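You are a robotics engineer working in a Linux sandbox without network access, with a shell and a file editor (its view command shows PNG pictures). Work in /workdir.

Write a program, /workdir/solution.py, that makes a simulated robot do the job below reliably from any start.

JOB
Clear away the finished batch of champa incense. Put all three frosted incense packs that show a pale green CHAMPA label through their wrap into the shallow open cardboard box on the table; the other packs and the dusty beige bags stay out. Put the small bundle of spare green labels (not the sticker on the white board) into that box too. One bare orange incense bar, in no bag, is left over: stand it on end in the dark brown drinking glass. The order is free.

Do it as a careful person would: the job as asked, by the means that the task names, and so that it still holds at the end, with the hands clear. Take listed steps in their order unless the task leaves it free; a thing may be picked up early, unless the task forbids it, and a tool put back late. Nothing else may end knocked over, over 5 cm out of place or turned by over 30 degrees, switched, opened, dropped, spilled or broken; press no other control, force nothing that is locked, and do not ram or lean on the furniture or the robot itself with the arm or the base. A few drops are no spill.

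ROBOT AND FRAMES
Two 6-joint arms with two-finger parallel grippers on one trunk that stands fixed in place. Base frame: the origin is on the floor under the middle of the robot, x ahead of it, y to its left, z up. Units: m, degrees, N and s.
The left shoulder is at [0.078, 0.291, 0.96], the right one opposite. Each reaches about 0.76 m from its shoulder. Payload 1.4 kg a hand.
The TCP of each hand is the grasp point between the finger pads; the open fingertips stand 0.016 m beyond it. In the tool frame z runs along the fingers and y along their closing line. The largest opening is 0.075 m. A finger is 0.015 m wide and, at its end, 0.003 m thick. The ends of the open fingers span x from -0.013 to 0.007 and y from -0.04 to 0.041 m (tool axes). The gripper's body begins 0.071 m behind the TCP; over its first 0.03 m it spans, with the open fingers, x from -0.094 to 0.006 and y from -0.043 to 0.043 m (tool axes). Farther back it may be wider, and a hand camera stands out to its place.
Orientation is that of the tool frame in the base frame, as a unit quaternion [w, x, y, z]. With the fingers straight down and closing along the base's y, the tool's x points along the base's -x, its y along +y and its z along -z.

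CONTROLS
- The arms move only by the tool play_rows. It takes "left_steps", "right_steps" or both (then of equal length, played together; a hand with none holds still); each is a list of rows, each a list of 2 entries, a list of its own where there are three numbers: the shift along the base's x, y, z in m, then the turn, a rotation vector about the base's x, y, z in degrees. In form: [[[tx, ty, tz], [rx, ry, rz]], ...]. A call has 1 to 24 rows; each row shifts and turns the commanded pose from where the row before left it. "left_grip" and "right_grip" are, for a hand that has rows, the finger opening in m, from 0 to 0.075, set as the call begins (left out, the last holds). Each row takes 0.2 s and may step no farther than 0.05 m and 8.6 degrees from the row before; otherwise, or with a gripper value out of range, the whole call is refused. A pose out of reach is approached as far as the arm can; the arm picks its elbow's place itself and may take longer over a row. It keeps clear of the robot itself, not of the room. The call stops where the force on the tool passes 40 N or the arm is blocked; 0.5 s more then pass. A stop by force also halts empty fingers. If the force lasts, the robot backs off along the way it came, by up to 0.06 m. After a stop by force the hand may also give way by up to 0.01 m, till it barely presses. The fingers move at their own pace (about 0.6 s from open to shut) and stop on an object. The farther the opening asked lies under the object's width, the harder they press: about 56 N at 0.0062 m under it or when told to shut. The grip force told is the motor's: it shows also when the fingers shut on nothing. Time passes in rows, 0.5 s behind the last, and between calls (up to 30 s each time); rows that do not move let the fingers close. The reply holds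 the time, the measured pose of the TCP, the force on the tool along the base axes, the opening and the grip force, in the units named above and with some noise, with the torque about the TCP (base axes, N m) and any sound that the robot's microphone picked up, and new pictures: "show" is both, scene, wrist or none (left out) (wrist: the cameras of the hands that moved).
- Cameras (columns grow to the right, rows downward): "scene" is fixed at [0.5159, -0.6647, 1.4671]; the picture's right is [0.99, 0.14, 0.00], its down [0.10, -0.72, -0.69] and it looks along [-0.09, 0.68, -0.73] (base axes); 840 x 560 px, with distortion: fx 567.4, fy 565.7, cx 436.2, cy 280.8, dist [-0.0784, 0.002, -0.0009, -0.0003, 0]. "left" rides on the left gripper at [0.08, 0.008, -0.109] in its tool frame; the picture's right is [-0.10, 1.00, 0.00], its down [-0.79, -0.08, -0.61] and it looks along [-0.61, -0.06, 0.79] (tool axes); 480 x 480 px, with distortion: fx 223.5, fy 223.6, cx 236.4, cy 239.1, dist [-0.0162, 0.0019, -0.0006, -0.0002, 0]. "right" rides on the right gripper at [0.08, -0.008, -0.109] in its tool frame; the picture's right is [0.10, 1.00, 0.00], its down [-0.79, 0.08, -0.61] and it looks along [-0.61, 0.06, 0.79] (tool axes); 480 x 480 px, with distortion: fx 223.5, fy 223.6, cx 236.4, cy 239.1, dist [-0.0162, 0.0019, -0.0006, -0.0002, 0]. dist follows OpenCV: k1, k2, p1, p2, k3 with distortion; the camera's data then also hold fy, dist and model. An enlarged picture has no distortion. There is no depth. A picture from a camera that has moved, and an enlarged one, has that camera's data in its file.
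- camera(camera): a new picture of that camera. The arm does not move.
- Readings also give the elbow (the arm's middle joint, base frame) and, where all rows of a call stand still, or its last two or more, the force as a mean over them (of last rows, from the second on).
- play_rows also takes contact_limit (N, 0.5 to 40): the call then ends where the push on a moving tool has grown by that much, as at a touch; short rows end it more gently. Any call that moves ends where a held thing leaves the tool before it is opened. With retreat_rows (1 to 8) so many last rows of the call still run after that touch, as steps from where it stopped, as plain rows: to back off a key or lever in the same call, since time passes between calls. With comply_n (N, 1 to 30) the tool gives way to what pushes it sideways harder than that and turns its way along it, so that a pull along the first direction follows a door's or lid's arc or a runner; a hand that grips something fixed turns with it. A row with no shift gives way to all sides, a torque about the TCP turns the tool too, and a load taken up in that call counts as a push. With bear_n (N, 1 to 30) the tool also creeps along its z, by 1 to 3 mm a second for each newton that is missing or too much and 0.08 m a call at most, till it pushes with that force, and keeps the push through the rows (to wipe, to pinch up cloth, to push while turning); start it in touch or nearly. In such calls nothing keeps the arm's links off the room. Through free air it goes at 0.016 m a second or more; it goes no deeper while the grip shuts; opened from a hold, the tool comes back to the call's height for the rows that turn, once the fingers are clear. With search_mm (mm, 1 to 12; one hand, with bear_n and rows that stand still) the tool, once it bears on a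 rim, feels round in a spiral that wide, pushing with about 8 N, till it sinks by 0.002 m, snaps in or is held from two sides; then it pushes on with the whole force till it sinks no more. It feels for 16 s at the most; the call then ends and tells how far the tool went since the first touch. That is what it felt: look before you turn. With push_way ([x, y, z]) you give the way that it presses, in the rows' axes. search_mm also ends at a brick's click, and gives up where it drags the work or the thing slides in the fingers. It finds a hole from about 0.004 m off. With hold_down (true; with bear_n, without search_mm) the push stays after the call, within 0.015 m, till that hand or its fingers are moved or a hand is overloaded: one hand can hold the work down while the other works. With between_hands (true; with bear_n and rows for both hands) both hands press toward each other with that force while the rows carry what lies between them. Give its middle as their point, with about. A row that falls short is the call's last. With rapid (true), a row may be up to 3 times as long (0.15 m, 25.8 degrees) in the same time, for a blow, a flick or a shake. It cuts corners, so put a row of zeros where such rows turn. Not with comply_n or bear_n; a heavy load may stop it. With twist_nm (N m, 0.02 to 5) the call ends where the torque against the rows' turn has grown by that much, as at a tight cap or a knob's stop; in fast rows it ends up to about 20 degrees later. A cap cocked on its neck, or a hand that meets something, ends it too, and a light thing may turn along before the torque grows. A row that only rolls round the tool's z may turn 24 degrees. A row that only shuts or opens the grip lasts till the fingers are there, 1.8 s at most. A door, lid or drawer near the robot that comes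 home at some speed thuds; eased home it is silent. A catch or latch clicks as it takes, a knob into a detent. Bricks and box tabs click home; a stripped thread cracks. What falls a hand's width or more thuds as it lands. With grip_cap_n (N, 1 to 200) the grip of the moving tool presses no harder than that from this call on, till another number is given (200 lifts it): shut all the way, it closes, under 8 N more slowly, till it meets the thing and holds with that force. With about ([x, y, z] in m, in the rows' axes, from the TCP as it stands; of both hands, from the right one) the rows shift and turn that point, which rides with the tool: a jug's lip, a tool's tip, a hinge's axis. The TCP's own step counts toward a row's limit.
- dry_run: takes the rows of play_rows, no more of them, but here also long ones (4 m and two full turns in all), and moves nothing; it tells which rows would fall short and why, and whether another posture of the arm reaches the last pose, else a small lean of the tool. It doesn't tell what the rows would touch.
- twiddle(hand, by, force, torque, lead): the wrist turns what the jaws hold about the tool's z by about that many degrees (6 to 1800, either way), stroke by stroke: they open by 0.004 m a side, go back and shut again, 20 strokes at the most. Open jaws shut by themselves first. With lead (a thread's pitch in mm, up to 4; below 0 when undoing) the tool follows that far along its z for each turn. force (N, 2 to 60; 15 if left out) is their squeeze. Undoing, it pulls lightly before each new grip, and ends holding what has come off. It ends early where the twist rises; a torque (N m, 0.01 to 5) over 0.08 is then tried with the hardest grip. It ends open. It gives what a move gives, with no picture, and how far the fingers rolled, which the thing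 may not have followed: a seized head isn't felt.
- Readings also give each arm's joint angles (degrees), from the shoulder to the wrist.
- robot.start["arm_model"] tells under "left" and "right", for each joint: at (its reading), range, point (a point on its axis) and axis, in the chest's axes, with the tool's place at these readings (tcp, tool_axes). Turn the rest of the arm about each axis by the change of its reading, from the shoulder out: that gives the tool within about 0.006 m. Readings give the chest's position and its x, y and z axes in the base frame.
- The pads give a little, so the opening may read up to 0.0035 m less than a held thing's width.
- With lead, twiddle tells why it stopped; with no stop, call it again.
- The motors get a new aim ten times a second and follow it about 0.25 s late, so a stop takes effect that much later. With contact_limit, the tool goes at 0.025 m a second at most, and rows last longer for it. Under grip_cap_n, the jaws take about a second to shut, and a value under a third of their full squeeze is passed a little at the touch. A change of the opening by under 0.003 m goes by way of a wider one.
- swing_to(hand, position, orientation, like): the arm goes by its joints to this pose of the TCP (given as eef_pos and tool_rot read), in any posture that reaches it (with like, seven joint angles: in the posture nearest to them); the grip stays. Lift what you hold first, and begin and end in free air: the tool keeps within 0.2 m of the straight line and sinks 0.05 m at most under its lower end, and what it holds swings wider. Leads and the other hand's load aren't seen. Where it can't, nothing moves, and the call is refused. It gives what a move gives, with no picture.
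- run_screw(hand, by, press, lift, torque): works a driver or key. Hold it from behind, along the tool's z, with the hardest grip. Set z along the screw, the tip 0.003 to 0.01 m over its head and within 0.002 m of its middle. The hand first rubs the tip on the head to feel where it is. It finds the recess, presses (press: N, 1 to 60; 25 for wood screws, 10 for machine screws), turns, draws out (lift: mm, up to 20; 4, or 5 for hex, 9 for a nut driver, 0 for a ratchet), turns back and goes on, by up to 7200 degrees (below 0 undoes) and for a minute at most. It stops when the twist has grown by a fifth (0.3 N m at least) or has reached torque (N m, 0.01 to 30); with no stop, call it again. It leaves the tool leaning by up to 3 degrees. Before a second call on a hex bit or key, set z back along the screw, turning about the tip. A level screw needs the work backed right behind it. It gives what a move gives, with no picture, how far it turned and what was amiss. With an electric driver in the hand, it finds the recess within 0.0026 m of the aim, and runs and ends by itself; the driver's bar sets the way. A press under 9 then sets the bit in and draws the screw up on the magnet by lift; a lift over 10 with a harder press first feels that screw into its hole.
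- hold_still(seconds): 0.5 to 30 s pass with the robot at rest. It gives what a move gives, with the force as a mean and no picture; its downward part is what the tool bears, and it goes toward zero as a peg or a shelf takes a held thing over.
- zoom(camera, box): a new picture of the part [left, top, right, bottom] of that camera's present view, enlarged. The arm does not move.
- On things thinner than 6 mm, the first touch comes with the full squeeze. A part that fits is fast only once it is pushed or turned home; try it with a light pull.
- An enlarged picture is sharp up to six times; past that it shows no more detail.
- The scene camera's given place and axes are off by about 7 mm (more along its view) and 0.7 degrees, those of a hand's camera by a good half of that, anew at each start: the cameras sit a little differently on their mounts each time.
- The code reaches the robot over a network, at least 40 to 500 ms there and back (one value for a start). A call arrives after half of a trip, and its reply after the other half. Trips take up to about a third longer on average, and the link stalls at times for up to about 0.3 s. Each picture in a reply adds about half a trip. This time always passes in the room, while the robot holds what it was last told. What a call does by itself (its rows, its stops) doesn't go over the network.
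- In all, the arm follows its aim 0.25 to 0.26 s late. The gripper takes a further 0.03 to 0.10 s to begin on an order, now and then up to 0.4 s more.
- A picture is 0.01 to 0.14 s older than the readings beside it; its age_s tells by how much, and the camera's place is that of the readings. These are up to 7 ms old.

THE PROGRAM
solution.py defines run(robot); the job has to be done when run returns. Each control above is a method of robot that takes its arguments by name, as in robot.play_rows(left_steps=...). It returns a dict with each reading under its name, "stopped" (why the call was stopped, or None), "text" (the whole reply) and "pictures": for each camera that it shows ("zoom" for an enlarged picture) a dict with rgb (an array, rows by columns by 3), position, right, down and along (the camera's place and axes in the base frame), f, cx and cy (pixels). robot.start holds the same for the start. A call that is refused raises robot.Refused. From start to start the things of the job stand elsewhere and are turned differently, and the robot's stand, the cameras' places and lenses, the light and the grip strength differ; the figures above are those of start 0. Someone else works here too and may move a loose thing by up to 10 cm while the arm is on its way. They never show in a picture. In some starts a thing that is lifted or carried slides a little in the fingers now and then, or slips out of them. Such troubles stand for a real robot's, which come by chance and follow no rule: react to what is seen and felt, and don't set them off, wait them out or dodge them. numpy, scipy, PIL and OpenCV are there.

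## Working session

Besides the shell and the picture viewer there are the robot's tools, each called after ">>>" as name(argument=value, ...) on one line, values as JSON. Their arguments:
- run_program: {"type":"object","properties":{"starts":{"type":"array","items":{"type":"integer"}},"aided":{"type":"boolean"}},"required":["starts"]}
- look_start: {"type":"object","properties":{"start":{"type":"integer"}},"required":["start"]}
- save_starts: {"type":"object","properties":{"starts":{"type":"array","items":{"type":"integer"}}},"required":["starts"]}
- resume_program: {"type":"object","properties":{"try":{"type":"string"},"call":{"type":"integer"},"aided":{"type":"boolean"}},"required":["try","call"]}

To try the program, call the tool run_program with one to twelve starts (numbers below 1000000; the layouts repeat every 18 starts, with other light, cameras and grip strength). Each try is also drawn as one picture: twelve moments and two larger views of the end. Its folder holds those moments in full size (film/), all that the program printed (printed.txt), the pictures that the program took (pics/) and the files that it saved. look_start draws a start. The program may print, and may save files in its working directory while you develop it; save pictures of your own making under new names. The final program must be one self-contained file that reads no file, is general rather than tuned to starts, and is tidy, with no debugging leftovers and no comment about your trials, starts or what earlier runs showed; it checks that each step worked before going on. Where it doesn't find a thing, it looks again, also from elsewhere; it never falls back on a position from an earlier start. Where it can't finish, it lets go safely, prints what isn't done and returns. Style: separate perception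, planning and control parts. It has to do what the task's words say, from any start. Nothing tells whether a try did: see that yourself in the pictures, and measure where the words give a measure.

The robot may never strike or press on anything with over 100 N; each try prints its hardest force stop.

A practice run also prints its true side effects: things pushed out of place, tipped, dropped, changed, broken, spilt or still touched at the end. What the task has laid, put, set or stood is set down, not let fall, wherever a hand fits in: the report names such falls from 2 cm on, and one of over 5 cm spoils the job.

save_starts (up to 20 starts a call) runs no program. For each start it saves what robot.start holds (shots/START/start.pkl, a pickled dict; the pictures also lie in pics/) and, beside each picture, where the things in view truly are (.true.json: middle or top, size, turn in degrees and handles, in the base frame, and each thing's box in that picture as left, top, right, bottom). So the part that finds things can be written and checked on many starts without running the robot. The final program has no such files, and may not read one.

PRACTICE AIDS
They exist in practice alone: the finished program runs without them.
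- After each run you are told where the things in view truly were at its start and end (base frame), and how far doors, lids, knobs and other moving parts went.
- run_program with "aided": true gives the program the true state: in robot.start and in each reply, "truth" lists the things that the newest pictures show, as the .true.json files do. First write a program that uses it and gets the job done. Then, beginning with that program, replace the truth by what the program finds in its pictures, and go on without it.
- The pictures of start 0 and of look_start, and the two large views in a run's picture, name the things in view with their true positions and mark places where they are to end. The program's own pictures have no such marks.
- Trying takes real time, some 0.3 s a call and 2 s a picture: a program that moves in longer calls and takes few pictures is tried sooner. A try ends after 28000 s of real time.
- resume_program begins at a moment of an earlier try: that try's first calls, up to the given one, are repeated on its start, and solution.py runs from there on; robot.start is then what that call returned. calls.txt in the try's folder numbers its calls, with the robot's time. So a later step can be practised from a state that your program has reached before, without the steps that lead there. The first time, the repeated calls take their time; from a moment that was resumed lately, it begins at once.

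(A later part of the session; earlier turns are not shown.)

```bash
cd /workdir; ls; ls src dev; wc -l src/*; cat src/00_head* src/10_geometry* src/20_views*
```

```text
dev
pics
runs
shots
solution.py
src
start0
dev:
base.py
build.py
data.py
ed.py
fake.py
hand.py
kin0.py
log.py
mont.py
replay.py
short.py
sol.py
solution_008.py
src_008
t1.py
t10.py
t11.py
t12.py
t13.py
t14.py
t15.py
t16.py
t17.py
t18.py
t2.py
t20.py
t21.py
t22.py
t22h.py
t23.py
t24.py
t25.py
t26.py
t27.py
t28.py
t3.py
t4.py
t5.py
t6.py
t7.py
t8.py
t9.py
tr.py
truepose.py
vis.py

src:
00_head.py
10_geometry.py
20_views.py
30_things.py
35_survey.py
40_planning.py
50_control.py
60_job.py
   18 src/00_head.py
  141 src/10_geometry.py
  286 src/20_views.py
  474 src/30_things.py
  190 src/35_survey.py
  426 src/40_planning.py
  107 src/50_control.py
  270 src/60_job.py
 1912 total
"""Clear away a batch of champa incense.

The three CHAMPA packs and the bundle of spare labels go into the cardboard box, and the bare
bar is stood on end in the glass.  The file has five parts: geometry, perception, planning,
control and the job itself.  Lengths are in metres and angles in radians unless a name says
otherwise; all poses are in the robot's base frame.
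"""
import itertools
from dataclasses import dataclass, field, replace

import cv2
import numpy as np
from scipy import ndimage
from scipy.optimize import least_squares
from scipy.spatial.transform import Rotation

cv2.setNumThreads(1)

# ======================================================================================
# Geometry: the robot's build and the sizes of the things
# ======================================================================================

DEG = np.pi / 180
UP = np.array([0.0, 0.0, 1.0])
HANDS = ("left", "right")
SIDE = {"left": 1, "right": -1}

TABLE_Z = 0.75
STAND_EDGE = 0.15                            # the robot's own stand reaches this far ahead
WORK_AREA = (0.14, 0.86, -0.50, 0.44)        # x0, x1, y0, y1: what the arms can get at

MAX_OPENING = 0.075
FINGER_TIP = 0.016                           # how far the fingertips stand beyond the TCP
# A finger's cross-sections in the tool frame: z, x from, x to, thickness.
FINGER_SECTIONS = np.array([(0.016, -0.006, 0.004, 0.002), (0.0, -0.013, 0.006, 0.006),
                            (-0.02, -0.032, 0.007, 0.012), (-0.04, -0.06, 0.007, 0.019),
                            (-0.055, -0.094, 0.007, 0.024), (-0.075, -0.094, 0.007, 0.024)])
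HAND_CAMERA = np.array([0.088, 0.0, -0.119])
SHOULDER = np.array([0.06, 0.3, 0.96])       # the left arm's first axis; the right is opposite
SHOULDER_OFFSET = 0.02
UPPER_ARM = 0.264
FOREARM = (0.245, 0.06)
WRIST_LINK = 0.074
WRIST_IN_TOOL = np.array([-0.044, 0.0, -0.1662])


def unit(angle):
    """The level unit vector(s) at this heading."""
    return np.stack([np.cos(angle), np.sin(angle)], -1)


def at_height(places, z):
    places = np.asarray(places, float)[..., :2]
    return np.concatenate([places, np.broadcast_to(z, places.shape[:-1])[..., None]], -1)


def wrap(angle, period=2 * np.pi):
    return (angle + period / 2) % period - period / 2


def turn(vector):
    """Rotation matrix of a rotation vector."""
    return Rotation.from_rotvec(vector).as_matrix()


def turn_between(first, second):
    """The rotation vector, in base axes, that takes one orientation to another."""
    return Rotation.from_matrix(second @ first.T).as_rotvec()


def tool_axes(heading, pitch=0.0, roll=0.0):
    """A tool that points down with its camera behind it, leaning ahead and then to the left."""
    angles = np.stack(np.broadcast_arrays(heading, -np.asarray(pitch, float), roll), -1)
    matrices = Rotation.from_euler("ZYX", angles.reshape(-1, 3)).as_matrix()
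    return (matrices * [-1, 1, -1]).reshape(angles.shape[:-1] + (3, 3))


def read_pose(reply, hand):
    w, x, y, z = reply[hand + "_tool_rot"]
    return np.array(reply[hand + "_eef_pos"], float), Rotation.from_quat([x, y, z, w]).as_matrix()


def between(first, second, count):
    return np.linspace(np.asarray(first, float), np.asarray(second, float), count)


def dot(first, second):
    return (first * second).sum(-1)


def arm_joints(hand, position, axes):
    """The six joint angles for the tool pose(s), elbow up; NaN where out of reach."""
    side, x, z = SIDE[hand], axes[..., 0], axes[..., 2]
    wrist = position + axes @ WRIST_IN_TOOL - SHOULDER * [1, side, 1]
    swing = np.arctan2(wrist[..., 1], wrist[..., 0])
    out, across = at_height(unit(swing), 0), at_height(unit(swing + np.pi / 2), 0)
    slope = np.arctan2(z[..., 2], dot(z, out))
    far = dot(wrist, out) - WRIST_LINK * np.cos(slope) - SHOULDER_OFFSET
    high = wrist[..., 2] - WRIST_LINK * np.sin(slope)
    span = np.hypot(far, high)
    with np.errstate(invalid="ignore"):
        upper = np.arctan2(high, far) + np.arccos(
            (UPPER_ARM ** 2 + span ** 2 - np.hypot(*FOREARM) ** 2) / (2 * UPPER_ARM * span))
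    fore = (np.arctan2(high - UPPER_ARM * np.sin(upper), far - UPPER_ARM * np.cos(upper))
            - np.arctan2(*FOREARM[::-1]))
    under = np.sin(slope)[..., None] * out - np.cos(slope)[..., None] * UP
    roll = np.arctan2(dot(np.cross(under, x), z), dot(under, x))
    yaw = np.arcsin(np.clip(dot(z, across), -1, 1))
    return np.stack([-side * swing, np.pi / 2 - upper, upper - fore, wrap(fore - slope),
                     np.pi / 2 + side * yaw, -side * roll], -1)


def arm_pose(hand, joints):
    """The tool's position and axes at the joint angles."""
    side = SIDE[hand]
    swing, lift, bend, pitch, yaw, roll = np.moveaxis(np.asarray(joints)[..., None], -2, 0)
    out, across = (at_height(unit(a - side * swing[..., 0]), 0) for a in (0, np.pi / 2))

    def sloping(angle):
        return np.cos(angle) * out + np.sin(angle) * UP

    fore = np.pi / 2 - lift - bend
    link, under = sloping(fore - pitch), sloping(fore - pitch - np.pi / 2)
    wrist = (SHOULDER * [1, side, 1] + SHOULDER_OFFSET * out + UPPER_ARM * sloping(np.pi / 2 - lift)
             + FOREARM[0] * sloping(fore) + FOREARM[1] * sloping(fore + np.pi / 2) + WRIST_LINK * link)
    z = np.sin(yaw) * link - side * np.cos(yaw) * across
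    sideways = np.sin(yaw) * across + side * np.cos(yaw) * link
    x = np.cos(roll) * under - side * np.sin(roll) * sideways
    y = np.cos(roll) * sideways + side * np.sin(roll) * under
    axes = np.stack([x, y, z], -1)
    return wrist - axes @ WRIST_IN_TOOL, axes


def finger_rings(opening, side):
    """The corners of one finger's cross-sections in the tool frame."""
    inner = side * opening / 2
    return np.array([[(a, inner, z), (b, inner, z), (b, inner + side * t, z), (a, inner + side * t, z)]
                     for z, a, b, t in FINGER_SECTIONS])


def arm_spheres(reply, hand):
    """Spheres (x, y, z, radius) that enclose an arm and its hand as they now stand."""
    position, axes = read_pose(reply, hand)
    shoulder = SHOULDER * [1, SIDE[hand], 1]
    elbow = np.array(reply[hand + "_elbow"])
    reach = reply[hand + "_grip_width"] / 2
    in_tool = [(-0.044, 0, -0.24, 0.07), (-0.044, 0, -0.166, 0.1), (-0.044, 0, -0.1, 0.078),
               (0.03, 0, -0.122, 0.026), (0.06, 0, -0.122, 0.026), (*HAND_CAMERA, 0.032)]
    for side in (-1, 1):
        in_tool += [(-0.002, side * (reach + 0.003), 0.004, 0.016),
                    (-0.013, side * (reach + 0.006), -0.02, 0.026),
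                    (-0.016, side * (reach + 0.011), -0.052, 0.032),
                    (-0.066, side * (reach + 0.011), -0.062, 0.036)]
    spheres = np.array(in_tool)
    spheres[:, :3] = position + spheres[:, :3] @ axes.T
    links = np.vstack([between(shoulder, elbow, 6), between(elbow, spheres[0, :3], 7)])
    return np.vstack([spheres, np.c_[links, np.full(len(links), 0.075)]])


# ======================================================================================
# Perception: pictures, their resampling onto level planes, and the cameras' true places
# ======================================================================================

class Grid:
    """A raster over a level rectangle; rows run along its heading, columns to the left of it."""

    def __init__(self, centre, size, step, heading=0.0):
        self.step, self.heading = step, heading
        self.shape = tuple(int(round(s / step)) | 1 for s in size)
        self.centre = np.array(centre[:2], float)
        self.axes = np.array([unit(heading), unit(heading + np.pi / 2)])
        self.middle = (np.array(self.shape) - 1) / 2

    @classmethod
    def over(cls, area, step):
        x0, x1, y0, y1 = area
        return cls(((x0 + x1) / 2, (y0 + y1) / 2), (x1 - x0, y1 - y0), step)

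    def place(self, cells):
        return self.centre + (np.asarray(cells) - self.middle) * self.step @ self.axes

    def cell(self, places):
        return (np.asarray(places)[..., :2] - self.centre) @ self.axes.T / self.step + self.middle

    def places(self):
        return self.place(np.moveaxis(np.indices(self.shape), 0, -1))


class Rig:
    """How far a camera's carrier truly lies from where it is read.

    For the scene camera the error is a rotation vector and a shift; for a hand's camera it is
    an offset of each joint of its arm.
    """

    def __init__(self):
        self.error = np.zeros(6)


class View:
    """One picture, the pose that it was taken from, and which of its pixels the robot hides."""

    def __init__(self, picture, camera, rig, reply):
        self.camera, self.rig, self.own_error = camera, rig, np.zeros(6)
        self.focal = np.array([picture["f"], picture.get("fy", picture["f"])], float)
        self.middle = np.array([picture["cx"], picture["cy"]], float)
        self.distortion = list(picture.get("dist", [0, 0, 0, 0, 0]))
        self.read_origin = np.array(picture["position"], float)
        self.read_axes = np.array([picture["right"], picture["down"], picture["along"]], float).T
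        if camera in HANDS:
            self.tool = read_pose(reply, camera)
            self.joints = arm_joints(camera, *self.tool)
        rgb = np.asarray(picture["rgb"], np.uint8)
        self.pixels = np.dstack([rgb, np.full(rgb.shape[:2], 255, np.uint8)])
        self._hide_robot(reply)

    def pose(self, error=None):
        """The camera's true origin and axes."""
        error = self.rig.error + self.own_error if error is None else error
        if self.camera not in HANDS:
            return self.read_origin + error[3:], turn(error[:3]) @ self.read_axes
        position, axes = arm_pose(self.camera, self.joints + error)
        rotation = axes @ self.tool[1].T
        return position + rotation @ (self.read_origin - self.tool[0]), rotation @ self.read_axes

    def project(self, points, error=None):
        origin, axes = self.pose(error)
        local = (np.asarray(points) - origin) @ axes
        depth = np.maximum(local[..., 2], 1e-4)
        x, y = local[..., 0] / depth, local[..., 1] / depth
        k1, k2, p1, p2, _ = self.distortion
        r2 = np.minimum(x * x + y * y, 3.0)
        gain = 1 + k1 * r2 + k2 * r2 * r2
        x, y = (x * gain + 2 * p1 * np.clip(x * y, -3, 3) + p2 * (r2 + 2 * np.minimum(x * x, 3)),
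                y * gain + 2 * p2 * np.clip(x * y, -3, 3) + p1 * (r2 + 2 * np.minimum(y * y, 3)))
        return np.clip(np.stack([x, y], -1) * self.focal + self.middle, -9999, 9999)

    def sample(self, points, blur=0.0):
        """Colours at an array of points (two leading axes), and whether each is truly seen."""
        pixels = cv2.GaussianBlur(self.pixels, (0, 0), blur) if blur > 0.4 else self.pixels
        taken = cv2.remap(pixels, self.project(points).astype(np.float32), None, cv2.INTER_LINEAR)
        return taken[..., :3].astype(np.float32), taken[..., 3] > 240

    def ortho(self, grid, z):
        """The picture as it would look from straight above if all lay at height z."""
        return self.sample(at_height(grid.places(), z), 0.4 * grid.step / self.pixel_size(grid.centre))

    def pixel_size(self, place):
        origin, axes = self.pose()
        return max((at_height(place, TABLE_Z) - origin) @ axes[:, 2], 0.15) / self.focal[0]

    def hide(self, points, margin=2, error=None):
        """Mark the outline of these points as hidden."""
        mask = np.ascontiguousarray(self.pixels[..., 3])
        hull = cv2.convexHull(self.project(np.reshape(points, (-1, 3)), error).astype(np.int32))
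        cv2.fillConvexPoly(mask, hull, 0)
        cv2.polylines(mask, [hull], True, 0, 2 * margin)
        self.pixels[..., 3] = mask

    def _hide_robot(self, reply):
        origin, axes = self.pose()
        circle = unit(np.arange(12) * np.pi / 6)
        for hand in HANDS:
            if hand == self.camera:
                position, tool = self.tool
                for side in (-1, 1):
                    rings = position + finger_rings(reply[hand + "_grip_width"], side) @ tool.T
                    for k in range(len(rings) - 1):
                        self.hide(rings[k:k + 2], int(0.045 * self.focal[0]), np.zeros(6))
                plate = np.array(list(itertools.product((-0.094, 0.01), (-0.06, 0.06), (-0.07, -0.1))))
                self.hide(position + plate @ tool.T, 8, np.zeros(6))
                continue
            for *centre, radius in arm_spheres(reply, hand):
                ray = centre - origin
                if ray @ axes[:, 2] > 1.2 * radius:
                    across = np.linalg.svd(ray[None])[2][1:]
                    self.hide(centre + 1.05 * radius * circle @ across)


def blur_seen(values, seen, sigma):
    """A Gaussian mean over the seen cells alone."""
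    weight = cv2.GaussianBlur(seen.astype(np.float32), (0, 0), sigma) + 1e-4
    if values.ndim == 3:
        seen, weight = seen[..., None], weight[..., None]
    return cv2.GaussianBlur((values * seen).astype(np.float32), (0, 0), sigma) / weight


def log_colour(rgb):
    return np.log(rgb + 6.0)


def texture(view, grid, z, bare):
    """Fine pattern of brightness and of red against green; if `bare`, of the dark table alone."""
    rgb, seen = view.ortho(grid, z)
    logs = log_colour(rgb)
    planes = np.dstack([logs.mean(2), 3 * (logs[..., 0] - logs[..., 1])])
    if bare and seen.any():
        light = planes[..., 0]
        steep = np.hypot(*np.gradient(light)) / grid.step > 60
        things = (light > np.percentile(light[seen], 25) + 0.7) | steep
        seen &= ~ndimage.binary_dilation(things & seen, iterations=2)
    fine = blur_seen(planes, seen, 0.002 / grid.step) - blur_seen(planes, seen, 0.010 / grid.step)
    contrast = np.sqrt(blur_seen(fine * fine, seen, 0.008 / grid.step) + 0.03 ** 2)
    return (fine / contrast * seen[..., None]).astype(np.float32), seen


class Registration:
    """Finds the cameras' true poses by matching hand pictures of the table with scene pictures."""

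    THINGS_Z = TABLE_Z + 0.009
    SCENE_SPREAD = np.array([0.6 * DEG] * 3 + [0.007] * 3)
    ARM_SPREAD = np.array([1.2, 2.5, 2.5, 3.5, 2.0, 3.5]) * DEG
    POSTURE_SPREAD = np.array([0.3, 0.35, 0.4, 0.8, 0.6, 0.5]) * DEG
    TOOL_SPREAD = 0.006
    # From coarse to fine: the raster's step, a patch's size, how far it is sought, a match's doubt.
    LEVELS = ((0.004, 0.09, 0.1, 0.008), (0.003, 0.07, 0.03, 0.004),
              (0.002, 0.05, 0.012, 0.002), (0.002, 0.05, 0.008, 0.0012))

    def __init__(self, rigs):
        self.rigs = rigs
        self.matches = {}                    # hand view -> (scene view, both views' rays, which are bare)

    def calibrate(self, scene, views):
        """Find the errors of all three cameras from a scene picture and hand pictures."""
        for *level, slack in self.LEVELS:
            for view in views:
                self._match_all(scene, view, *level)
            self._solve_all(views, slack)

    def locate(self, scene, view):
        """Find the error of one hand picture against the calibrated scene camera."""
        spread = 2 * self.POSTURE_SPREAD
        for *level, slack in self.LEVELS[1:]:
            self._match_all(scene, view, *level)

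            def residuals(scaled):
                return np.r_[scaled, self._strain(view, scene.rig.error, view.rig.error + scaled * spread, slack)]

            view.own_error = least_squares(residuals, view.own_error / spread, max_nfev=30).x * spread
        support = self.support(view)
        if support < 8:
            view.own_error = np.zeros(6)
        del self.matches[view]
        return support

    def _match_all(self, scene, view, step, patch, reach):
        kinds = (False, True) if reach < 0.02 else (False,)
        found = [self._match(scene, view, step, patch, reach, bare) for bare in kinds]
        self.matches[view] = (scene, *(np.concatenate(part) for part in zip(*found)))

    def _match(self, scene, view, step, patch, reach, bare):
        grid, z = Grid(view.tool[0], (0.9, 1.0), step), TABLE_Z if bare else self.THINGS_Z
        (fixed, fixed_seen), (moving, moving_seen) = (texture(v, grid, z, bare) for v in (scene, view))
        half, search = int(patch / step / 2), int(reach / step)
        origin = view.pose()[0]
        found = []
        for i, j in itertools.product(*(range(half + search, n - half - search, half) for n in grid.shape)):
            box = np.s_[i - half:i + half + 1, j - half:j + half + 1]
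            oblique = np.linalg.norm(grid.place((i, j)) - origin[:2]) / (origin[2] - TABLE_Z)
            if oblique > 1.9 or min(moving_seen[box].mean(), fixed_seen[box].mean()) < 0.55:
                continue
            around = fixed[i - half - search:i + half + search + 1, j - half - search:j + half + search + 1]
            scores = cv2.matchTemplate(around, moving[box], cv2.TM_CCOEFF_NORMED)
            peak = np.unravel_index(scores.argmax(), scores.shape)
            if scores[peak] > 0.4 and all(0 < p < 2 * search for p in peak):
                found.append((i, j, *(refine_peak(scores, peak) - search)))
        found = np.array(found).reshape(-1, 4)
        if search * step > 0.05 and len(found):
            found = found[self._consensus(found, 0.012 / step)]
        places = grid.place(found[:, :2] + found[:, 2:]), grid.place(found[:, :2])
        rays = [(at_height(p, z) - v.pose()[0]) @ v.pose()[1] for p, v in zip(places, (scene, view))]
        return (*rays, np.full(len(found), bare))

    @staticmethod
    def _consensus(found, tolerance):
        """The matches that agree with the best-supported smooth field of shifts."""
        random = np.random.default_rng(0)
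        basis = np.c_[found[:, :2] - found[:, :2].mean(0), np.ones(len(found))]
        best = np.zeros(len(found), bool)
        for _ in range(600):
            some = random.integers(len(found), size=3)
            model = np.linalg.lstsq(basis[some], found[some, 2:], rcond=None)[0]
            agree = np.linalg.norm(basis @ model - found[:, 2:], axis=1) < tolerance
            if np.abs(model[:2]).max() < 0.3 and agree.sum() > best.sum():
                best = agree
        return best

    def _misses(self, view, scene_error, hand_error, slack):
        """How far the matched rays miss each other, allowing for the unknown height of things."""
        scene, *rays, bare = self.matches[view]
        z, doubt = np.where(bare, TABLE_Z, self.THINGS_Z)[:, None], np.where(bare, 0.0, 0.02)
        hits, leans = [], []
        for camera, error, ray in zip((scene, view), (scene_error, hand_error), rays):
            origin, axes = camera.pose(error)
            ray = ray @ axes.T
            leans.append(ray[:, :2] / np.minimum(ray[:, 2:], -1e-3))
            hits.append(origin[:2] + leans[-1] * (z - origin[2]))
        miss, parallax = hits[0] - hits[1], leans[0] - leans[1]
        length = np.linalg.norm(parallax, axis=1) + 1e-6
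        along = parallax / length[:, None]
        return np.c_[(miss * along).sum(1) / np.hypot(slack, doubt * length),
                     (miss[:, 0] * along[:, 1] - miss[:, 1] * along[:, 0]) / slack]

    def _strain(self, view, scene_error, hand_error, slack):
        """The misses, with the large ones of false matches toned down."""
        miss = self._misses(view, scene_error, hand_error, slack)
        size = np.linalg.norm(miss, axis=1, keepdims=True) + 1e-9
        return (0.5 * miss / size * np.sqrt(4 * np.log1p(size ** 2 / 4))).ravel()

    def _solve_all(self, views, slack):
        names = ("scene",) + HANDS
        spread = np.array([self.SCENE_SPREAD] + [self.ARM_SPREAD] * 2 + [self.POSTURE_SPREAD] * len(views))

        def residuals(scaled):
            errors = scaled.reshape(-1, 6) * spread
            parts = [scaled]
            for view, own in zip(views, errors[3:]):
                error = errors[names.index(view.camera)] + own
                parts.append((arm_pose(view.camera, view.joints + error)[0] - view.tool[0]) / self.TOOL_SPREAD)
                parts.append(self._strain(view, errors[0], error, slack))
            return np.concatenate(parts)

        start = np.array([self.rigs[n].error for n in names] + [v.own_error for v in views])
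        errors = least_squares(residuals, (start / spread).ravel(), max_nfev=30).x.reshape(-1, 6) * spread
        for name, error in zip(names, errors):
            self.rigs[name].error = error
        for view, error in zip(views, errors[3:]):
            view.own_error = error

    def support(self, view):
        """How many of a hand picture's matches fit the solution."""
        misses = self._misses(view, self.rigs["scene"].error, view.rig.error + view.own_error, 0.0015)
        return int((np.linalg.norm(misses, axis=1) < 1.5).sum())


def refine_peak(scores, peak):
    """The place of a maximum between the cells, from a parabola along each axis."""
    place = np.array(peak, float)
    for axis, step in enumerate(np.eye(scores.ndim, dtype=int)):
        if 0 < peak[axis] < scores.shape[axis] - 1:
            before, here, after = (scores[tuple(peak + k * step)] for k in (-1, 0, 1))
            place[axis] += (before - after) / (2 * min(before - 2 * here + after, -1e-9))
    return place
```

```bash
cd /workdir; cat src/30_things*
```

```text
# ======================================================================================
# Perception: finding the things
# ======================================================================================

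@dataclass(frozen=True, eq=False)
class Thing:
    """A block or an upright round thing on a level surface; `heading` is that of its length."""
    kind: str
    centre: np.ndarray
    heading: float
    size: tuple                              # length, width, height
    score: float = 1.0
    foot: float = TABLE_Z
    view: View = None                        # the picture that it was found in

    @property
    def axes(self):
        return np.array([unit(self.heading), unit(self.heading + np.pi / 2)])

    def local(self, places):
        return (np.asarray(places)[..., :2] - self.centre) @ self.axes.T

    def outside(self, places):
        """How far places lie outside its outline (below zero: inside)."""
        if self.kind in ROUND:
            return np.linalg.norm(self.local(places), axis=-1) - self.size[0] / 2
        excess = np.abs(self.local(places)) - np.array(self.size[:2]) / 2
        return np.linalg.norm(np.maximum(excess, 0), axis=-1) + np.minimum(excess.max(-1), 0)

    def spine(self, count=9):
        return self.centre + np.outer(np.linspace(-0.5, 0.5, count) * self.size[0], self.axes[0])

    def corners(self):
        signs = np.array([(1, 1), (1, -1), (-1, -1), (-1, 1)])
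        return self.centre + signs * np.array(self.size[:2]) / 2 @ self.axes


SIZES = {"pack": (0.183, 0.038, 0.014), "bar": (0.17, 0.014, 0.011), "bundle": (0.048, 0.034, 0.011),
         "box": (0.26, 0.22, 0.07), "glass": (0.075, 0.075, 0.125), "bowl": (0.094, 0.094, 0.041)}
ROUND = ("glass", "bowl")
BOX_WALL = 0.005
BOX_FLOOR = TABLE_Z + 0.004
GLASS_FLOOR = TABLE_Z + 0.004


class Strips:
    """Means of a feature over rectangles that lie at a fixed offset from every cell of a raster."""

    def __init__(self, features, seen, source, grid, reach):
        corner = source.cell(grid.place((0, 0)))
        self.warp = np.c_[(source.axes @ grid.axes.T)[::-1, ::-1], corner[::-1]]
        self.features, self.grid, self.pad = features, grid, int(reach / grid.step) + 2
        self.shape = tuple(n - 2 * self.pad for n in grid.shape)
        self.turned = {"seen": (self._turn(seen) > 0.99).astype(np.float32)}
        self.means = {}

    def mean(self, name, along, across):
        """NaN where less than half of the rectangle is seen."""
        (i, rows), (j, columns) = (self._span(*sorted(limits)) for limits in (along, across))
        if (name, rows, columns) not in self.means:
            if name not in self.turned:
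                self.turned[name] = self._turn(self.features[name]) * self.turned["seen"]
            share, total = (cv2.blur(self.turned[n], (columns, rows), anchor=(0, 0)) for n in ("seen", name))
            self.means[name, rows, columns] = total / np.where(share > 0.5, share, np.float32("nan"))
        return self.means[name, rows, columns][i:i + self.shape[0], j:j + self.shape[1]]

    def _turn(self, values):
        return cv2.warpAffine(values.astype(np.float32), self.warp, self.grid.shape[::-1],
                              flags=cv2.INTER_LINEAR | cv2.WARP_INVERSE_MAP)

    def _span(self, low, high):
        count = int(round((high - low) / self.grid.step + 1e-6)) + 1
        return self.pad + int(round((low + high) / 2 / self.grid.step - (count - 1) / 2)), count


def colour_features(rgb, seen, step):
    """Brightness without glints, three hues, and the dark lines that seams and outlines make."""
    logs = log_colour(rgb)
    red, green, blue = np.moveaxis(logs, -1, 0)

    def disc(diameter):
        return cv2.getStructuringElement(cv2.MORPH_ELLIPSE, (max(3, int(diameter / step) | 1),) * 2)

    light = logs.mean(2)
    calm = cv2.morphologyEx(light, cv2.MORPH_OPEN, disc(0.005))
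    seam = np.clip(cv2.dilate(np.where(seen, calm, 0), disc(0.007)) - light - 0.03, 0, 0.12) / 0.12
    ridge = cv2.morphologyEx(light, cv2.MORPH_TOPHAT, disc(0.012))
    rim = np.tanh(ridge / 0.15) * np.clip((red - blue) / 0.45, 0, 1)
    return {"light": light, "calm": calm, "green": green - red, "warm": red - blue,
            "yellow": green - blue, "orange": red + 1.5 * (red - blue), "seam": seam, "rim": rim}


def average(parts, default):
    return np.mean([np.nan_to_num(part, nan=default) for part in parts], 0)


def pieces(half, count):
    limits = np.linspace(-half, half, count + 1)
    return list(zip(limits, limits[1:]))


def bar_score(strips, size):
    """An orange strip, set off from both sides all along and from beyond its ends."""
    half, core = size[0] / 2, (-0.005, 0.005)
    parts = []
    for along in pieces(half - 0.004, 4):
        beside = np.fmax(*(strips.mean("orange", along, (s * 0.011, s * 0.016)) for s in (-1, 1)))
        parts.append(np.tanh(strips.mean("orange", along, core) - beside))
    ends = [np.tanh(0.6 * (strips.mean("orange", (s * (half - 0.012), s * half), core)
                           - strips.mean("orange", (s * (half + 0.001), s * (half + 0.013)), core)))
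            for s in (-1, 1)]
    hue = np.clip(np.minimum(strips.mean("warm", (-half, half), core) / 0.5,
                             strips.mean("yellow", (-half, half), core) / 0.25), 0, 1)
    return hue * (0.7 * average(parts, 0.4) + 0.3 * average(ends, 0.2))


def bundle_score(strips, size):
    """A patch that is greener and brighter than what lies on each of its four sides."""
    along, across = (-size[0] / 2, size[0] / 2), (-size[1] / 2, size[1] / 2)
    sides = [((s * (along[1] + 0.001), s * (along[1] + 0.009)), across) for s in (-1, 1)]
    sides += [(along, (s * (across[1] + 0.001), s * (across[1] + 0.009))) for s in (-1, 1)]

    def tone(*where):
        return (2.0 * strips.mean("green", *where) + 0.25 * strips.mean("light", *where)
                - 0.3 * strips.mean("warm", *where))

    inside = tone(along, across)
    contrasts = np.array([np.nan_to_num(np.tanh(inside - tone(*side)), nan=0.2) for side in sides])
    return (0.4 * contrasts.mean(0) + 0.6 * contrasts.min(0)
            + np.clip(strips.mean("green", along, across), -0.3, 0.15))


def box_score(strips, size):
    """A thin light line of cardboard all round."""
    parts = []
    for axis, sign in itertools.product((0, 1), (-1, 1)):
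        middle = size[axis] / 2 - 0.002
        for piece in pieces(size[1 - axis] / 2 - 0.01, 3):
            def line(offset):
                band = (sign * (middle + offset),) * 2
                return strips.mean("rim", *((band, piece) if axis == 0 else (piece, band)))

            parts.append(np.fmax(line(-0.001), line(0.001)) - np.fmin(line(-0.008), line(0.008)))
    return average(parts, 0.25)


def label_contrast(strips, size):
    """How much greener a pack's greenest label-sized part is than the parts next to that."""
    across = (0.004 - size[1] / 2, size[1] / 2 - 0.004)
    best = np.full(strips.shape, -1, np.float32)
    for middle in np.arange(-0.048, 0.049, 0.008):
        label = np.fmin(*(strips.mean("green", (middle - 0.02, middle + 0.02), (0, a)) for a in across))
        rest = np.fmax(*(strips.mean("green", (middle + s * 0.028, middle + s * 0.044), across) for s in (-1, 1)))
        best = np.fmax(best, label - rest)
    return best


def wrap_score(strips, size):
    """A light, colourless strip with a seam or an outline along both sides and a step at its ends."""
    half, side = size[0] / 2, size[1] / 2
    core = (0.006 - side, side - 0.006)
    lines = [strips.mean("seam", along, (s * side,) * 2) for along in pieces(half - 0.01, 2) for s in (-1, 1)]
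    ends = [np.tanh((strips.mean("calm", (s * (half - 0.012), s * (half - 0.001)), core)
                     - strips.mean("calm", (s * half, s * (half + 0.01)), core)) / 0.4) for s in (-1, 1)]
    rough = strips.mean("seam", (0.01 - half, half - 0.01), (0.004 - side, side - 0.004))
    tinted = np.clip(strips.mean("warm", (-half, half), core) - 0.25, 0, 1)
    return 0.6 * average(lines, 0.3) + 0.4 * average(ends, 0.2) - 0.8 * rough - 2 * tinted


def pack_score(strips, size):
    return wrap_score(strips, size) + np.clip(label_contrast(strips, size) / 0.05, 0, 1) - 1


@dataclass(frozen=True)
class Model:
    """How a kind of thing is looked for."""
    score: callable
    level: float                             # the height above its foot at which its outline is true
    coarse_step: float
    coarse_turn: float
    least: float                             # the least score of one that is known to be there
    sure: float                              # the least score of one that is found anew
    widths: tuple = ()


MODELS = {"bar": Model(bar_score, 0.0055, 0.003, 4 * DEG, 0.45, 0.5),
          "bundle": Model(bundle_score, 0.007, 0.003, 15 * DEG, 0.3, 0.35),
          "box": Model(box_score, 0.07, 0.003, 2 * DEG, 0.4, 0.5),
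          "pack": Model(pack_score, 0.009, 0.002, 3 * DEG, 0.3, 0.58, (0.034, 0.037, 0.04, 0.043))}


def scan(view, kind, centre, span, step, headings, widths, foot, keep=1):
    """The best poses of a thing whose middle lies within `span` (x, y) round `centre`."""
    model, (length, _, height) = MODELS[kind], SIZES[kind]
    reach = length / 2 + 0.016
    source = Grid(centre, np.array(span) + 2 * np.hypot(reach, max(widths) / 2 + 0.016), step)
    rgb, seen = view.ortho(source, foot + model.level)
    features = colour_features(rgb, seen, step)
    found = []
    for heading in headings:
        turned = np.abs([unit(heading), unit(heading + np.pi / 2)]) @ span
        grid = Grid(centre, turned + 2 * (reach + 3 * step), step, heading)
        strips = Strips(features, seen, source, grid, reach)
        for width in widths:
            scores = np.nan_to_num(model.score(strips, (length, width)), nan=-1)
            peaks = np.argwhere((scores == cv2.dilate(scores, np.ones((7, 7)))) & (scores > 0.15))
            for peak in sorted(map(tuple, peaks), key=lambda p: -scores[p])[:2 * keep]:
                place = grid.place(refine_peak(scores, peak) + strips.pad)
                if (np.abs(place - centre) <= np.array(span) / 2).all():
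                    found.append(Thing(kind, place, wrap(heading, np.pi), (length, width, height),
                                       float(scores[peak]), foot))
    return distinct(found)[:keep]


def overlap(thing, other):
    return (other.outside(thing.spine()) < 0.3 * thing.size[1]).mean() >= 0.3


def distinct(things):
    """The best-scoring things that do not lie on one another, best first."""
    kept = []
    for thing in sorted(things, key=lambda t: -t.score):
        if not any(overlap(thing, other) for other in kept):
            kept.append(thing)
    return kept


def refit(view, thing, shift=0.012, swing=4 * DEG):
    """The thing's exact pose near where it is believed to be, or None if it is not there."""
    model = MODELS[thing.kind]
    fine_turn = model.coarse_turn / 4
    swing = max(swing, model.coarse_turn)
    step = 0.0015 if thing.kind == "box" else 0.001
    best = scan(view, thing.kind, thing.centre, (2 * shift, 2 * shift), step,
                thing.heading + np.arange(-swing, swing + 1e-6, fine_turn),
                model.widths or thing.size[1:2], thing.foot)
    return best[0] if best and best[0].score > model.least else None


def search(view, kind, area, keep):
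    """Rough poses of the likeliest things of a kind anywhere in an area."""
    model, (x0, x1, y0, y1) = MODELS[kind], area
    return scan(view, kind, np.array([x0 + x1, y0 + y1]) / 2, (x1 - x0, y1 - y0), model.coarse_step,
                np.arange(0, np.pi, model.coarse_turn), SIZES[kind][1:2], TABLE_Z, keep)


def ring_scores(view, kind, grid):
    """For each cell, how well the edges round it follow the rim of a round thing standing there."""
    diameter, _, height = SIZES[kind]
    rgb, seen = view.ortho(grid, TABLE_Z + height)
    logs = cv2.GaussianBlur(log_colour(rgb), (0, 0), 0.7)
    planes = np.dstack([logs.mean(2), 1.5 * (logs[..., 0] - logs[..., 2]), 1.5 * (logs[..., 1] - logs[..., 0])])
    slope = np.gradient(planes, grid.step, axis=0) + 1j * np.gradient(planes, grid.step, axis=1)
    seen = cv2.erode(seen.astype(np.uint8), np.ones((5, 5)))
    edges = seen * (slope ** 2).sum(2) / ((np.abs(slope) ** 2).sum(2) + 20.0 ** 2)
    span = np.arange(-int(diameter / grid.step), int(diameter / grid.step) + 1) * grid.step
    offsets = span[:, None] + 1j * span
    ring = np.clip((0.003 - np.abs(np.abs(offsets) - diameter / 2 + 0.0012)) / grid.step + 0.5, 0, 1)
    kernel = ring / ring.sum() * np.exp(2j * np.angle(offsets))

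    def gathered(values, weights):
        return cv2.filter2D(values.astype(np.float32), -1, weights.astype(np.float32), borderType=cv2.BORDER_CONSTANT)

    fit = gathered(edges.real, kernel.real) + gathered(edges.imag, kernel.imag)
    return fit / np.maximum(gathered(seen, np.abs(kernel)), 0.7)


def ring_kind(view, ring):
    """A thick light band is a roll of tape and a speckled inside the bowl; both count as bowls."""
    radii, headings = ring.size[0] / 2 + np.arange(-0.032, 0.014, 0.001), np.arange(0, 2 * np.pi, 0.04)
    places = ring.centre + radii[:, None, None] * unit(headings)
    rgb, seen = view.sample(at_height(places, TABLE_Z + ring.size[2]))
    inside, whole = seen & (radii < radii[21])[:, None], seen[22:].all(0)
    if inside.sum() < 200 or whole.sum() < 30:
        return "bowl"
    logs = log_colour(rgb)
    light, warm = logs.mean(2), logs[..., 0] - logs[..., 2]
    band = np.percentile(ndimage.uniform_filter1d(light, 3, axis=0)[22:44, whole].max(0), 25)
    speckle = np.percentile(np.abs(warm - blur_seen(warm, seen, 5))[inside], 85)
    return "bowl" if band - np.median(light[inside]) > 0.53 or speckle > 0.078 else "glass"


def find_rings(view, kind, area, least):
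    """Rims at the height and of the size of a kind of round thing, best first."""
    grid = Grid.over(np.array(area) + [-0.05, 0.05, -0.05, 0.05], 0.0015)
    scores = ring_scores(view, kind, grid)
    peaks = np.argwhere((scores == cv2.dilate(scores, np.ones((61, 61)))) & (scores > least))
    rings = [Thing(kind, grid.place(refine_peak(scores, peak)), 0.0, SIZES[kind], float(scores[peak]))
             for peak in map(tuple, peaks)]
    return sorted((ring for ring in rings if within(ring.centre, area)), key=lambda ring: -ring.score)


def find_round(view, kind, area):
    return [ring for ring in find_rings(view, kind, area, 0.52) if ring_kind(view, ring) == kind]


def within(place, area):
    return area[0] <= place[0] <= area[1] and area[2] <= place[1] <= area[3]


def around(place, reach):
    return place[0] - reach, place[0] + reach, place[1] - reach, place[1] + reach


def find_box(view, area):
    """The box, sought round the largest light patch of cardboard colour."""
    grid = Grid.over(area, 0.005)
    rgb, seen = view.ortho(grid, TABLE_Z + SIZES["box"][2])
    logs = log_colour(rgb)
    cardboard = seen * (logs[..., 0] - logs[..., 2] > 0.5) * rgb[..., 0]
    middle = cv2.GaussianBlur(cardboard, (0, 0), 0.07 / grid.step, borderType=cv2.BORDER_CONSTANT)
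    rough = search(view, "box", around(grid.place(np.unravel_index(middle.argmax(), grid.shape)), 0.11), 1)
    box = refit(view, rough[0]) if rough else None
    return box if box and box.score > MODELS["box"].sure else None


def likeness(first, second, thing, reach=0.0):
    """How alike a thing's place looks in two views, up to a small shift; -1 if too little is seen."""
    grid = Grid(thing.centre, np.array(thing.size[:2]) + 0.024 + 2 * reach, 0.0015, thing.heading)
    planes, sight = [], []
    for view in (first, second):
        rgb, seen = view.ortho(grid, thing.foot + 0.7 * thing.size[2])
        red, green, blue = np.moveaxis(cv2.morphologyEx(log_colour(rgb), cv2.MORPH_OPEN, np.ones((3, 3))), -1, 0)
        looks = np.dstack([(red + green + blue) / 3, red - blue, 2 * (green - red)])
        planes.append(blur_seen(looks, seen, 1.0) - blur_seen(looks, seen, 0.012 / grid.step))
        sight.append(seen)
    pad = int(reach / grid.step)
    rows, columns = np.array(grid.shape) - 2 * pad
    fixed, best = np.s_[pad:pad + rows, pad:pad + columns], -1.0
    for i, j in itertools.product(range(2 * pad + 1), repeat=2):
        both = sight[0][fixed] & sight[1][i:i + rows, j:j + columns]
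        if both.mean() > 0.2:
            a, b = planes[0][fixed][both], planes[1][i:i + rows, j:j + columns][both]
            best = max(best, float((a * b).sum() / np.sqrt((a * a).sum() * (b * b).sum() + 1e-9)))
    return best


def bar_contrast(view, feet, tops, shares):
    """How well an orange bar from each foot to its top stands out, along these shares of it."""
    origin = view.pose()[0]
    across = np.cross(tops - feet, feet - origin)
    across /= np.linalg.norm(across, axis=1, keepdims=True)
    spine = feet[:, None] + shares[:, None] * (tops - feet)[:, None]
    offsets = np.array([-0.0135, -0.004, 0.0, 0.004, 0.0135])
    points = spine[:, :, None] + offsets[:, None] * across[:, None, None]
    rgb, _ = view.sample(points.reshape(len(feet), -1, 3), 0.001 / view.pixel_size(feet[0]))
    logs = log_colour(rgb).reshape(len(feet), len(shares), len(offsets), 3)
    looks = np.stack([logs[..., 0], 2 * (logs[..., 0] - logs[..., 2])], -1)
    core = looks[:, :, 1:4]
    own = np.median(core[:, shares > 0], axis=(1, 2))[:, None, None]
    unlike = np.tanh(np.linalg.norm(looks - own, axis=-1) / 0.35)
    sides = unlike[:, shares > 0][..., [0, 4]].mean((1, 2)) - 1.5 * unlike[:, shares > 0, 1:4].mean((1, 2))
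    end = unlike[:, shares < 0, 1:4].mean((1, 2)) if (shares < 0).any() else sides
    return np.clip(own[:, 0, 0, 1] / 1.2, 0, 1) * (0.6 * sides + 0.4 * end)


def find_bar_foot(view, foot, top):
    """How far across the line of sight a hanging bar's foot lies from where it is expected."""
    across = np.linalg.svd((foot - view.pose()[0])[None])[2][1:]
    steps = np.arange(-0.036, 0.037, 0.0015)
    shifts = np.array(list(itertools.product(steps, steps))) @ across
    shares = np.r_[np.linspace(-0.11, -0.06, 4), np.linspace(0.03, 0.15, 6), np.linspace(0.2, 0.6, 8)]
    scores = bar_contrast(view, foot + shifts, top + 0.7 * shifts, shares)
    scores -= 0.05 * (np.linalg.norm(shifts, axis=1) / 0.03) ** 2
    return shifts[scores.argmax()], float(scores.max())


def bar_in_glass(view, glass):
    """How well a bar that stands or leans in the glass shows round the height of the rim."""
    places = np.array(list(itertools.product(np.arange(-0.036, 0.037, 0.003), repeat=2)))
    places = places[np.linalg.norm(places, axis=1) < 0.036]
    feet = np.vstack([at_height(glass.centre - share * places, GLASS_FLOOR) for share in (-0.5, 0, 0.5)])
    ways = np.tile(at_height(glass.centre + places, TABLE_Z + glass.size[2]), (3, 1)) - feet
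    tops = feet + SIZES["bar"][0] * ways / np.linalg.norm(ways, axis=1, keepdims=True)
    return float(bar_contrast(view, feet, tops, np.linspace(0.72, 0.97, 10)).max())


def covers_box_floor(view, box, thing):
    """The share of a thing's expected outline, as far as the walls show it, that is not cardboard."""
    grid = Grid(thing.centre, np.array(thing.size[:2]) + 0.02, 0.002, thing.heading)
    z = thing.foot + thing.size[2]
    rgb, seen = view.ortho(grid, z)
    origin = view.pose()[0]
    at_rim = grid.places() + (origin[:2] - grid.places()) * (TABLE_Z + box.size[2] - z) / (origin[2] - z)
    seen &= box.outside(at_rim) < -0.008
    logs = log_colour(rgb[seen])
    return float(np.mean(logs[:, 0] - logs[:, 2] < 0.45)) if seen.mean() > 0.2 else None


def pack_freshness(view, pack):
    """Green of a pack's label less the beige of its wrap: high for CHAMPA, low for the dusty bags."""
    grid = Grid(pack.centre, (pack.size[0] - 0.03, 0.02), 0.002, pack.heading)
    rgb, seen = view.ortho(grid, pack.foot + pack.size[2])
    if seen.mean() < 0.5:
        return -1.0
    red, green, blue = log_colour(rgb[seen]).T
    return float(np.percentile(green - red, 88) - np.median(red - blue))


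def find_table_edge(views):
    """The x of the table's near edge: the long line across that all views agree on."""
    grid = Grid.over((0.15, 0.44, -0.45, 0.45), 0.002)
    lines = 0
    for view in views:
        rgb, seen = view.ortho(grid, TABLE_Z)
        logs = cv2.blur(log_colour(rgb), (9, 1))
        planes = np.dstack([logs.mean(2), 4 * (logs[..., 1] - logs[..., 0])])
        steps = np.tanh(np.linalg.norm(planes[4:] - planes[:-4], axis=2) / 0.25) * (seen[4:] & seen[:-4])
        steps -= ndimage.median_filter(steps, (15, 1))
        rows, columns = np.indices(steps.shape)
        slanted = [ndimage.map_coordinates(steps, [rows + slope * (columns - grid.middle[1]), columns], order=1)
                   for slope in np.linspace(-0.03, 0.03, 13)]
        lines = lines + np.mean(slanted, 2).max(0)
    edges = grid.place(np.c_[np.arange(len(lines)) + 2, np.zeros(len(lines))])[:, 0]
    return float(edges[np.argmax(lines * (edges > STAND_EDGE + 0.025))])


def block_points(thing, margin=0.0):
    """The corners of a block, or points round the top and foot of a round thing."""
    if thing.kind in ROUND:
        outline = thing.centre + (thing.size[0] / 2 + margin) * unit(np.arange(16) * np.pi / 8)
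    else:
        outline = replace(thing, size=tuple(np.array(thing.size) + 2 * margin)).corners()
    return np.vstack([at_height(outline, thing.foot), at_height(outline, thing.foot + thing.size[2])])


class Clutter:
    """Where unnamed things lie on the table.

    The table is dark and the things on it are light, but so is its sheen.  Sheen moves with the
    viewpoint, so a place is bare if any view shows it dark, and stays so while it looks the same.
    """

    def __init__(self, edge):
        self.grid = Grid.over(WORK_AREA, 0.002)
        self.on_table = self.grid.places()[..., 0] > edge
        self.taken = self.on_table.copy()
        self.last_light = np.full(self.grid.shape, np.nan)
        self.named = np.zeros(self.grid.shape, bool)

    def update(self, scene_view, other_views, things):
        light, dark, seen = self._look(scene_view, things)
        change = light - self.last_light
        change -= np.nanmedian(change[seen & self.on_table]) if np.isfinite(change[seen]).any() else 0
        arrived = ndimage.binary_opening(seen & ~dark & (change > 0.3), iterations=2)
        named = np.any([t.outside(self.grid.places()) < 0.007 for t in things] + [~self.on_table], 0)
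        stayed = seen & (np.abs(change) < 0.12)
        self.taken = (self.taken | arrived | self.named & stayed) & ~dark & ~named
        self.last_light, self.named = np.where(seen, light, self.last_light), named
        self.clear(other_views, things)

    def clear(self, views, things):
        for view in views:
            self.taken &= ~self._look(view, things)[1]
        self.taken = ndimage.binary_opening(self.taken, iterations=2)

    def _look(self, view, things):
        rgb, seen = view.ortho(self.grid, TABLE_Z + 0.007)
        origin = view.pose()[0]
        for thing in things:
            if thing.size[2] > 0.03:
                points = block_points(thing, 0.004)
                stretch = (origin[2] - TABLE_Z) / np.maximum(origin[2] - points[:, 2:], 0.02)
                shadow = self.grid.cell(origin + (points - origin) * stretch)[:, ::-1].astype(np.int32)
                seen &= cv2.fillConvexPoly(np.ones(seen.shape, np.uint8), cv2.convexHull(shadow), 0) > 0
        logs = log_colour(rgb)
        light = logs.mean(2)
        if (seen & self.on_table).sum() < 1000:
            return light, np.zeros_like(seen), np.zeros_like(seen)
        low, high = np.percentile(light[seen & self.on_table], (20, 97))
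        tinted = logs[..., 0] - logs[..., 2] > 0.55
        return light, seen & (light < low + np.where(tinted, 0.25, 0.6) * (high - low)), seen
```

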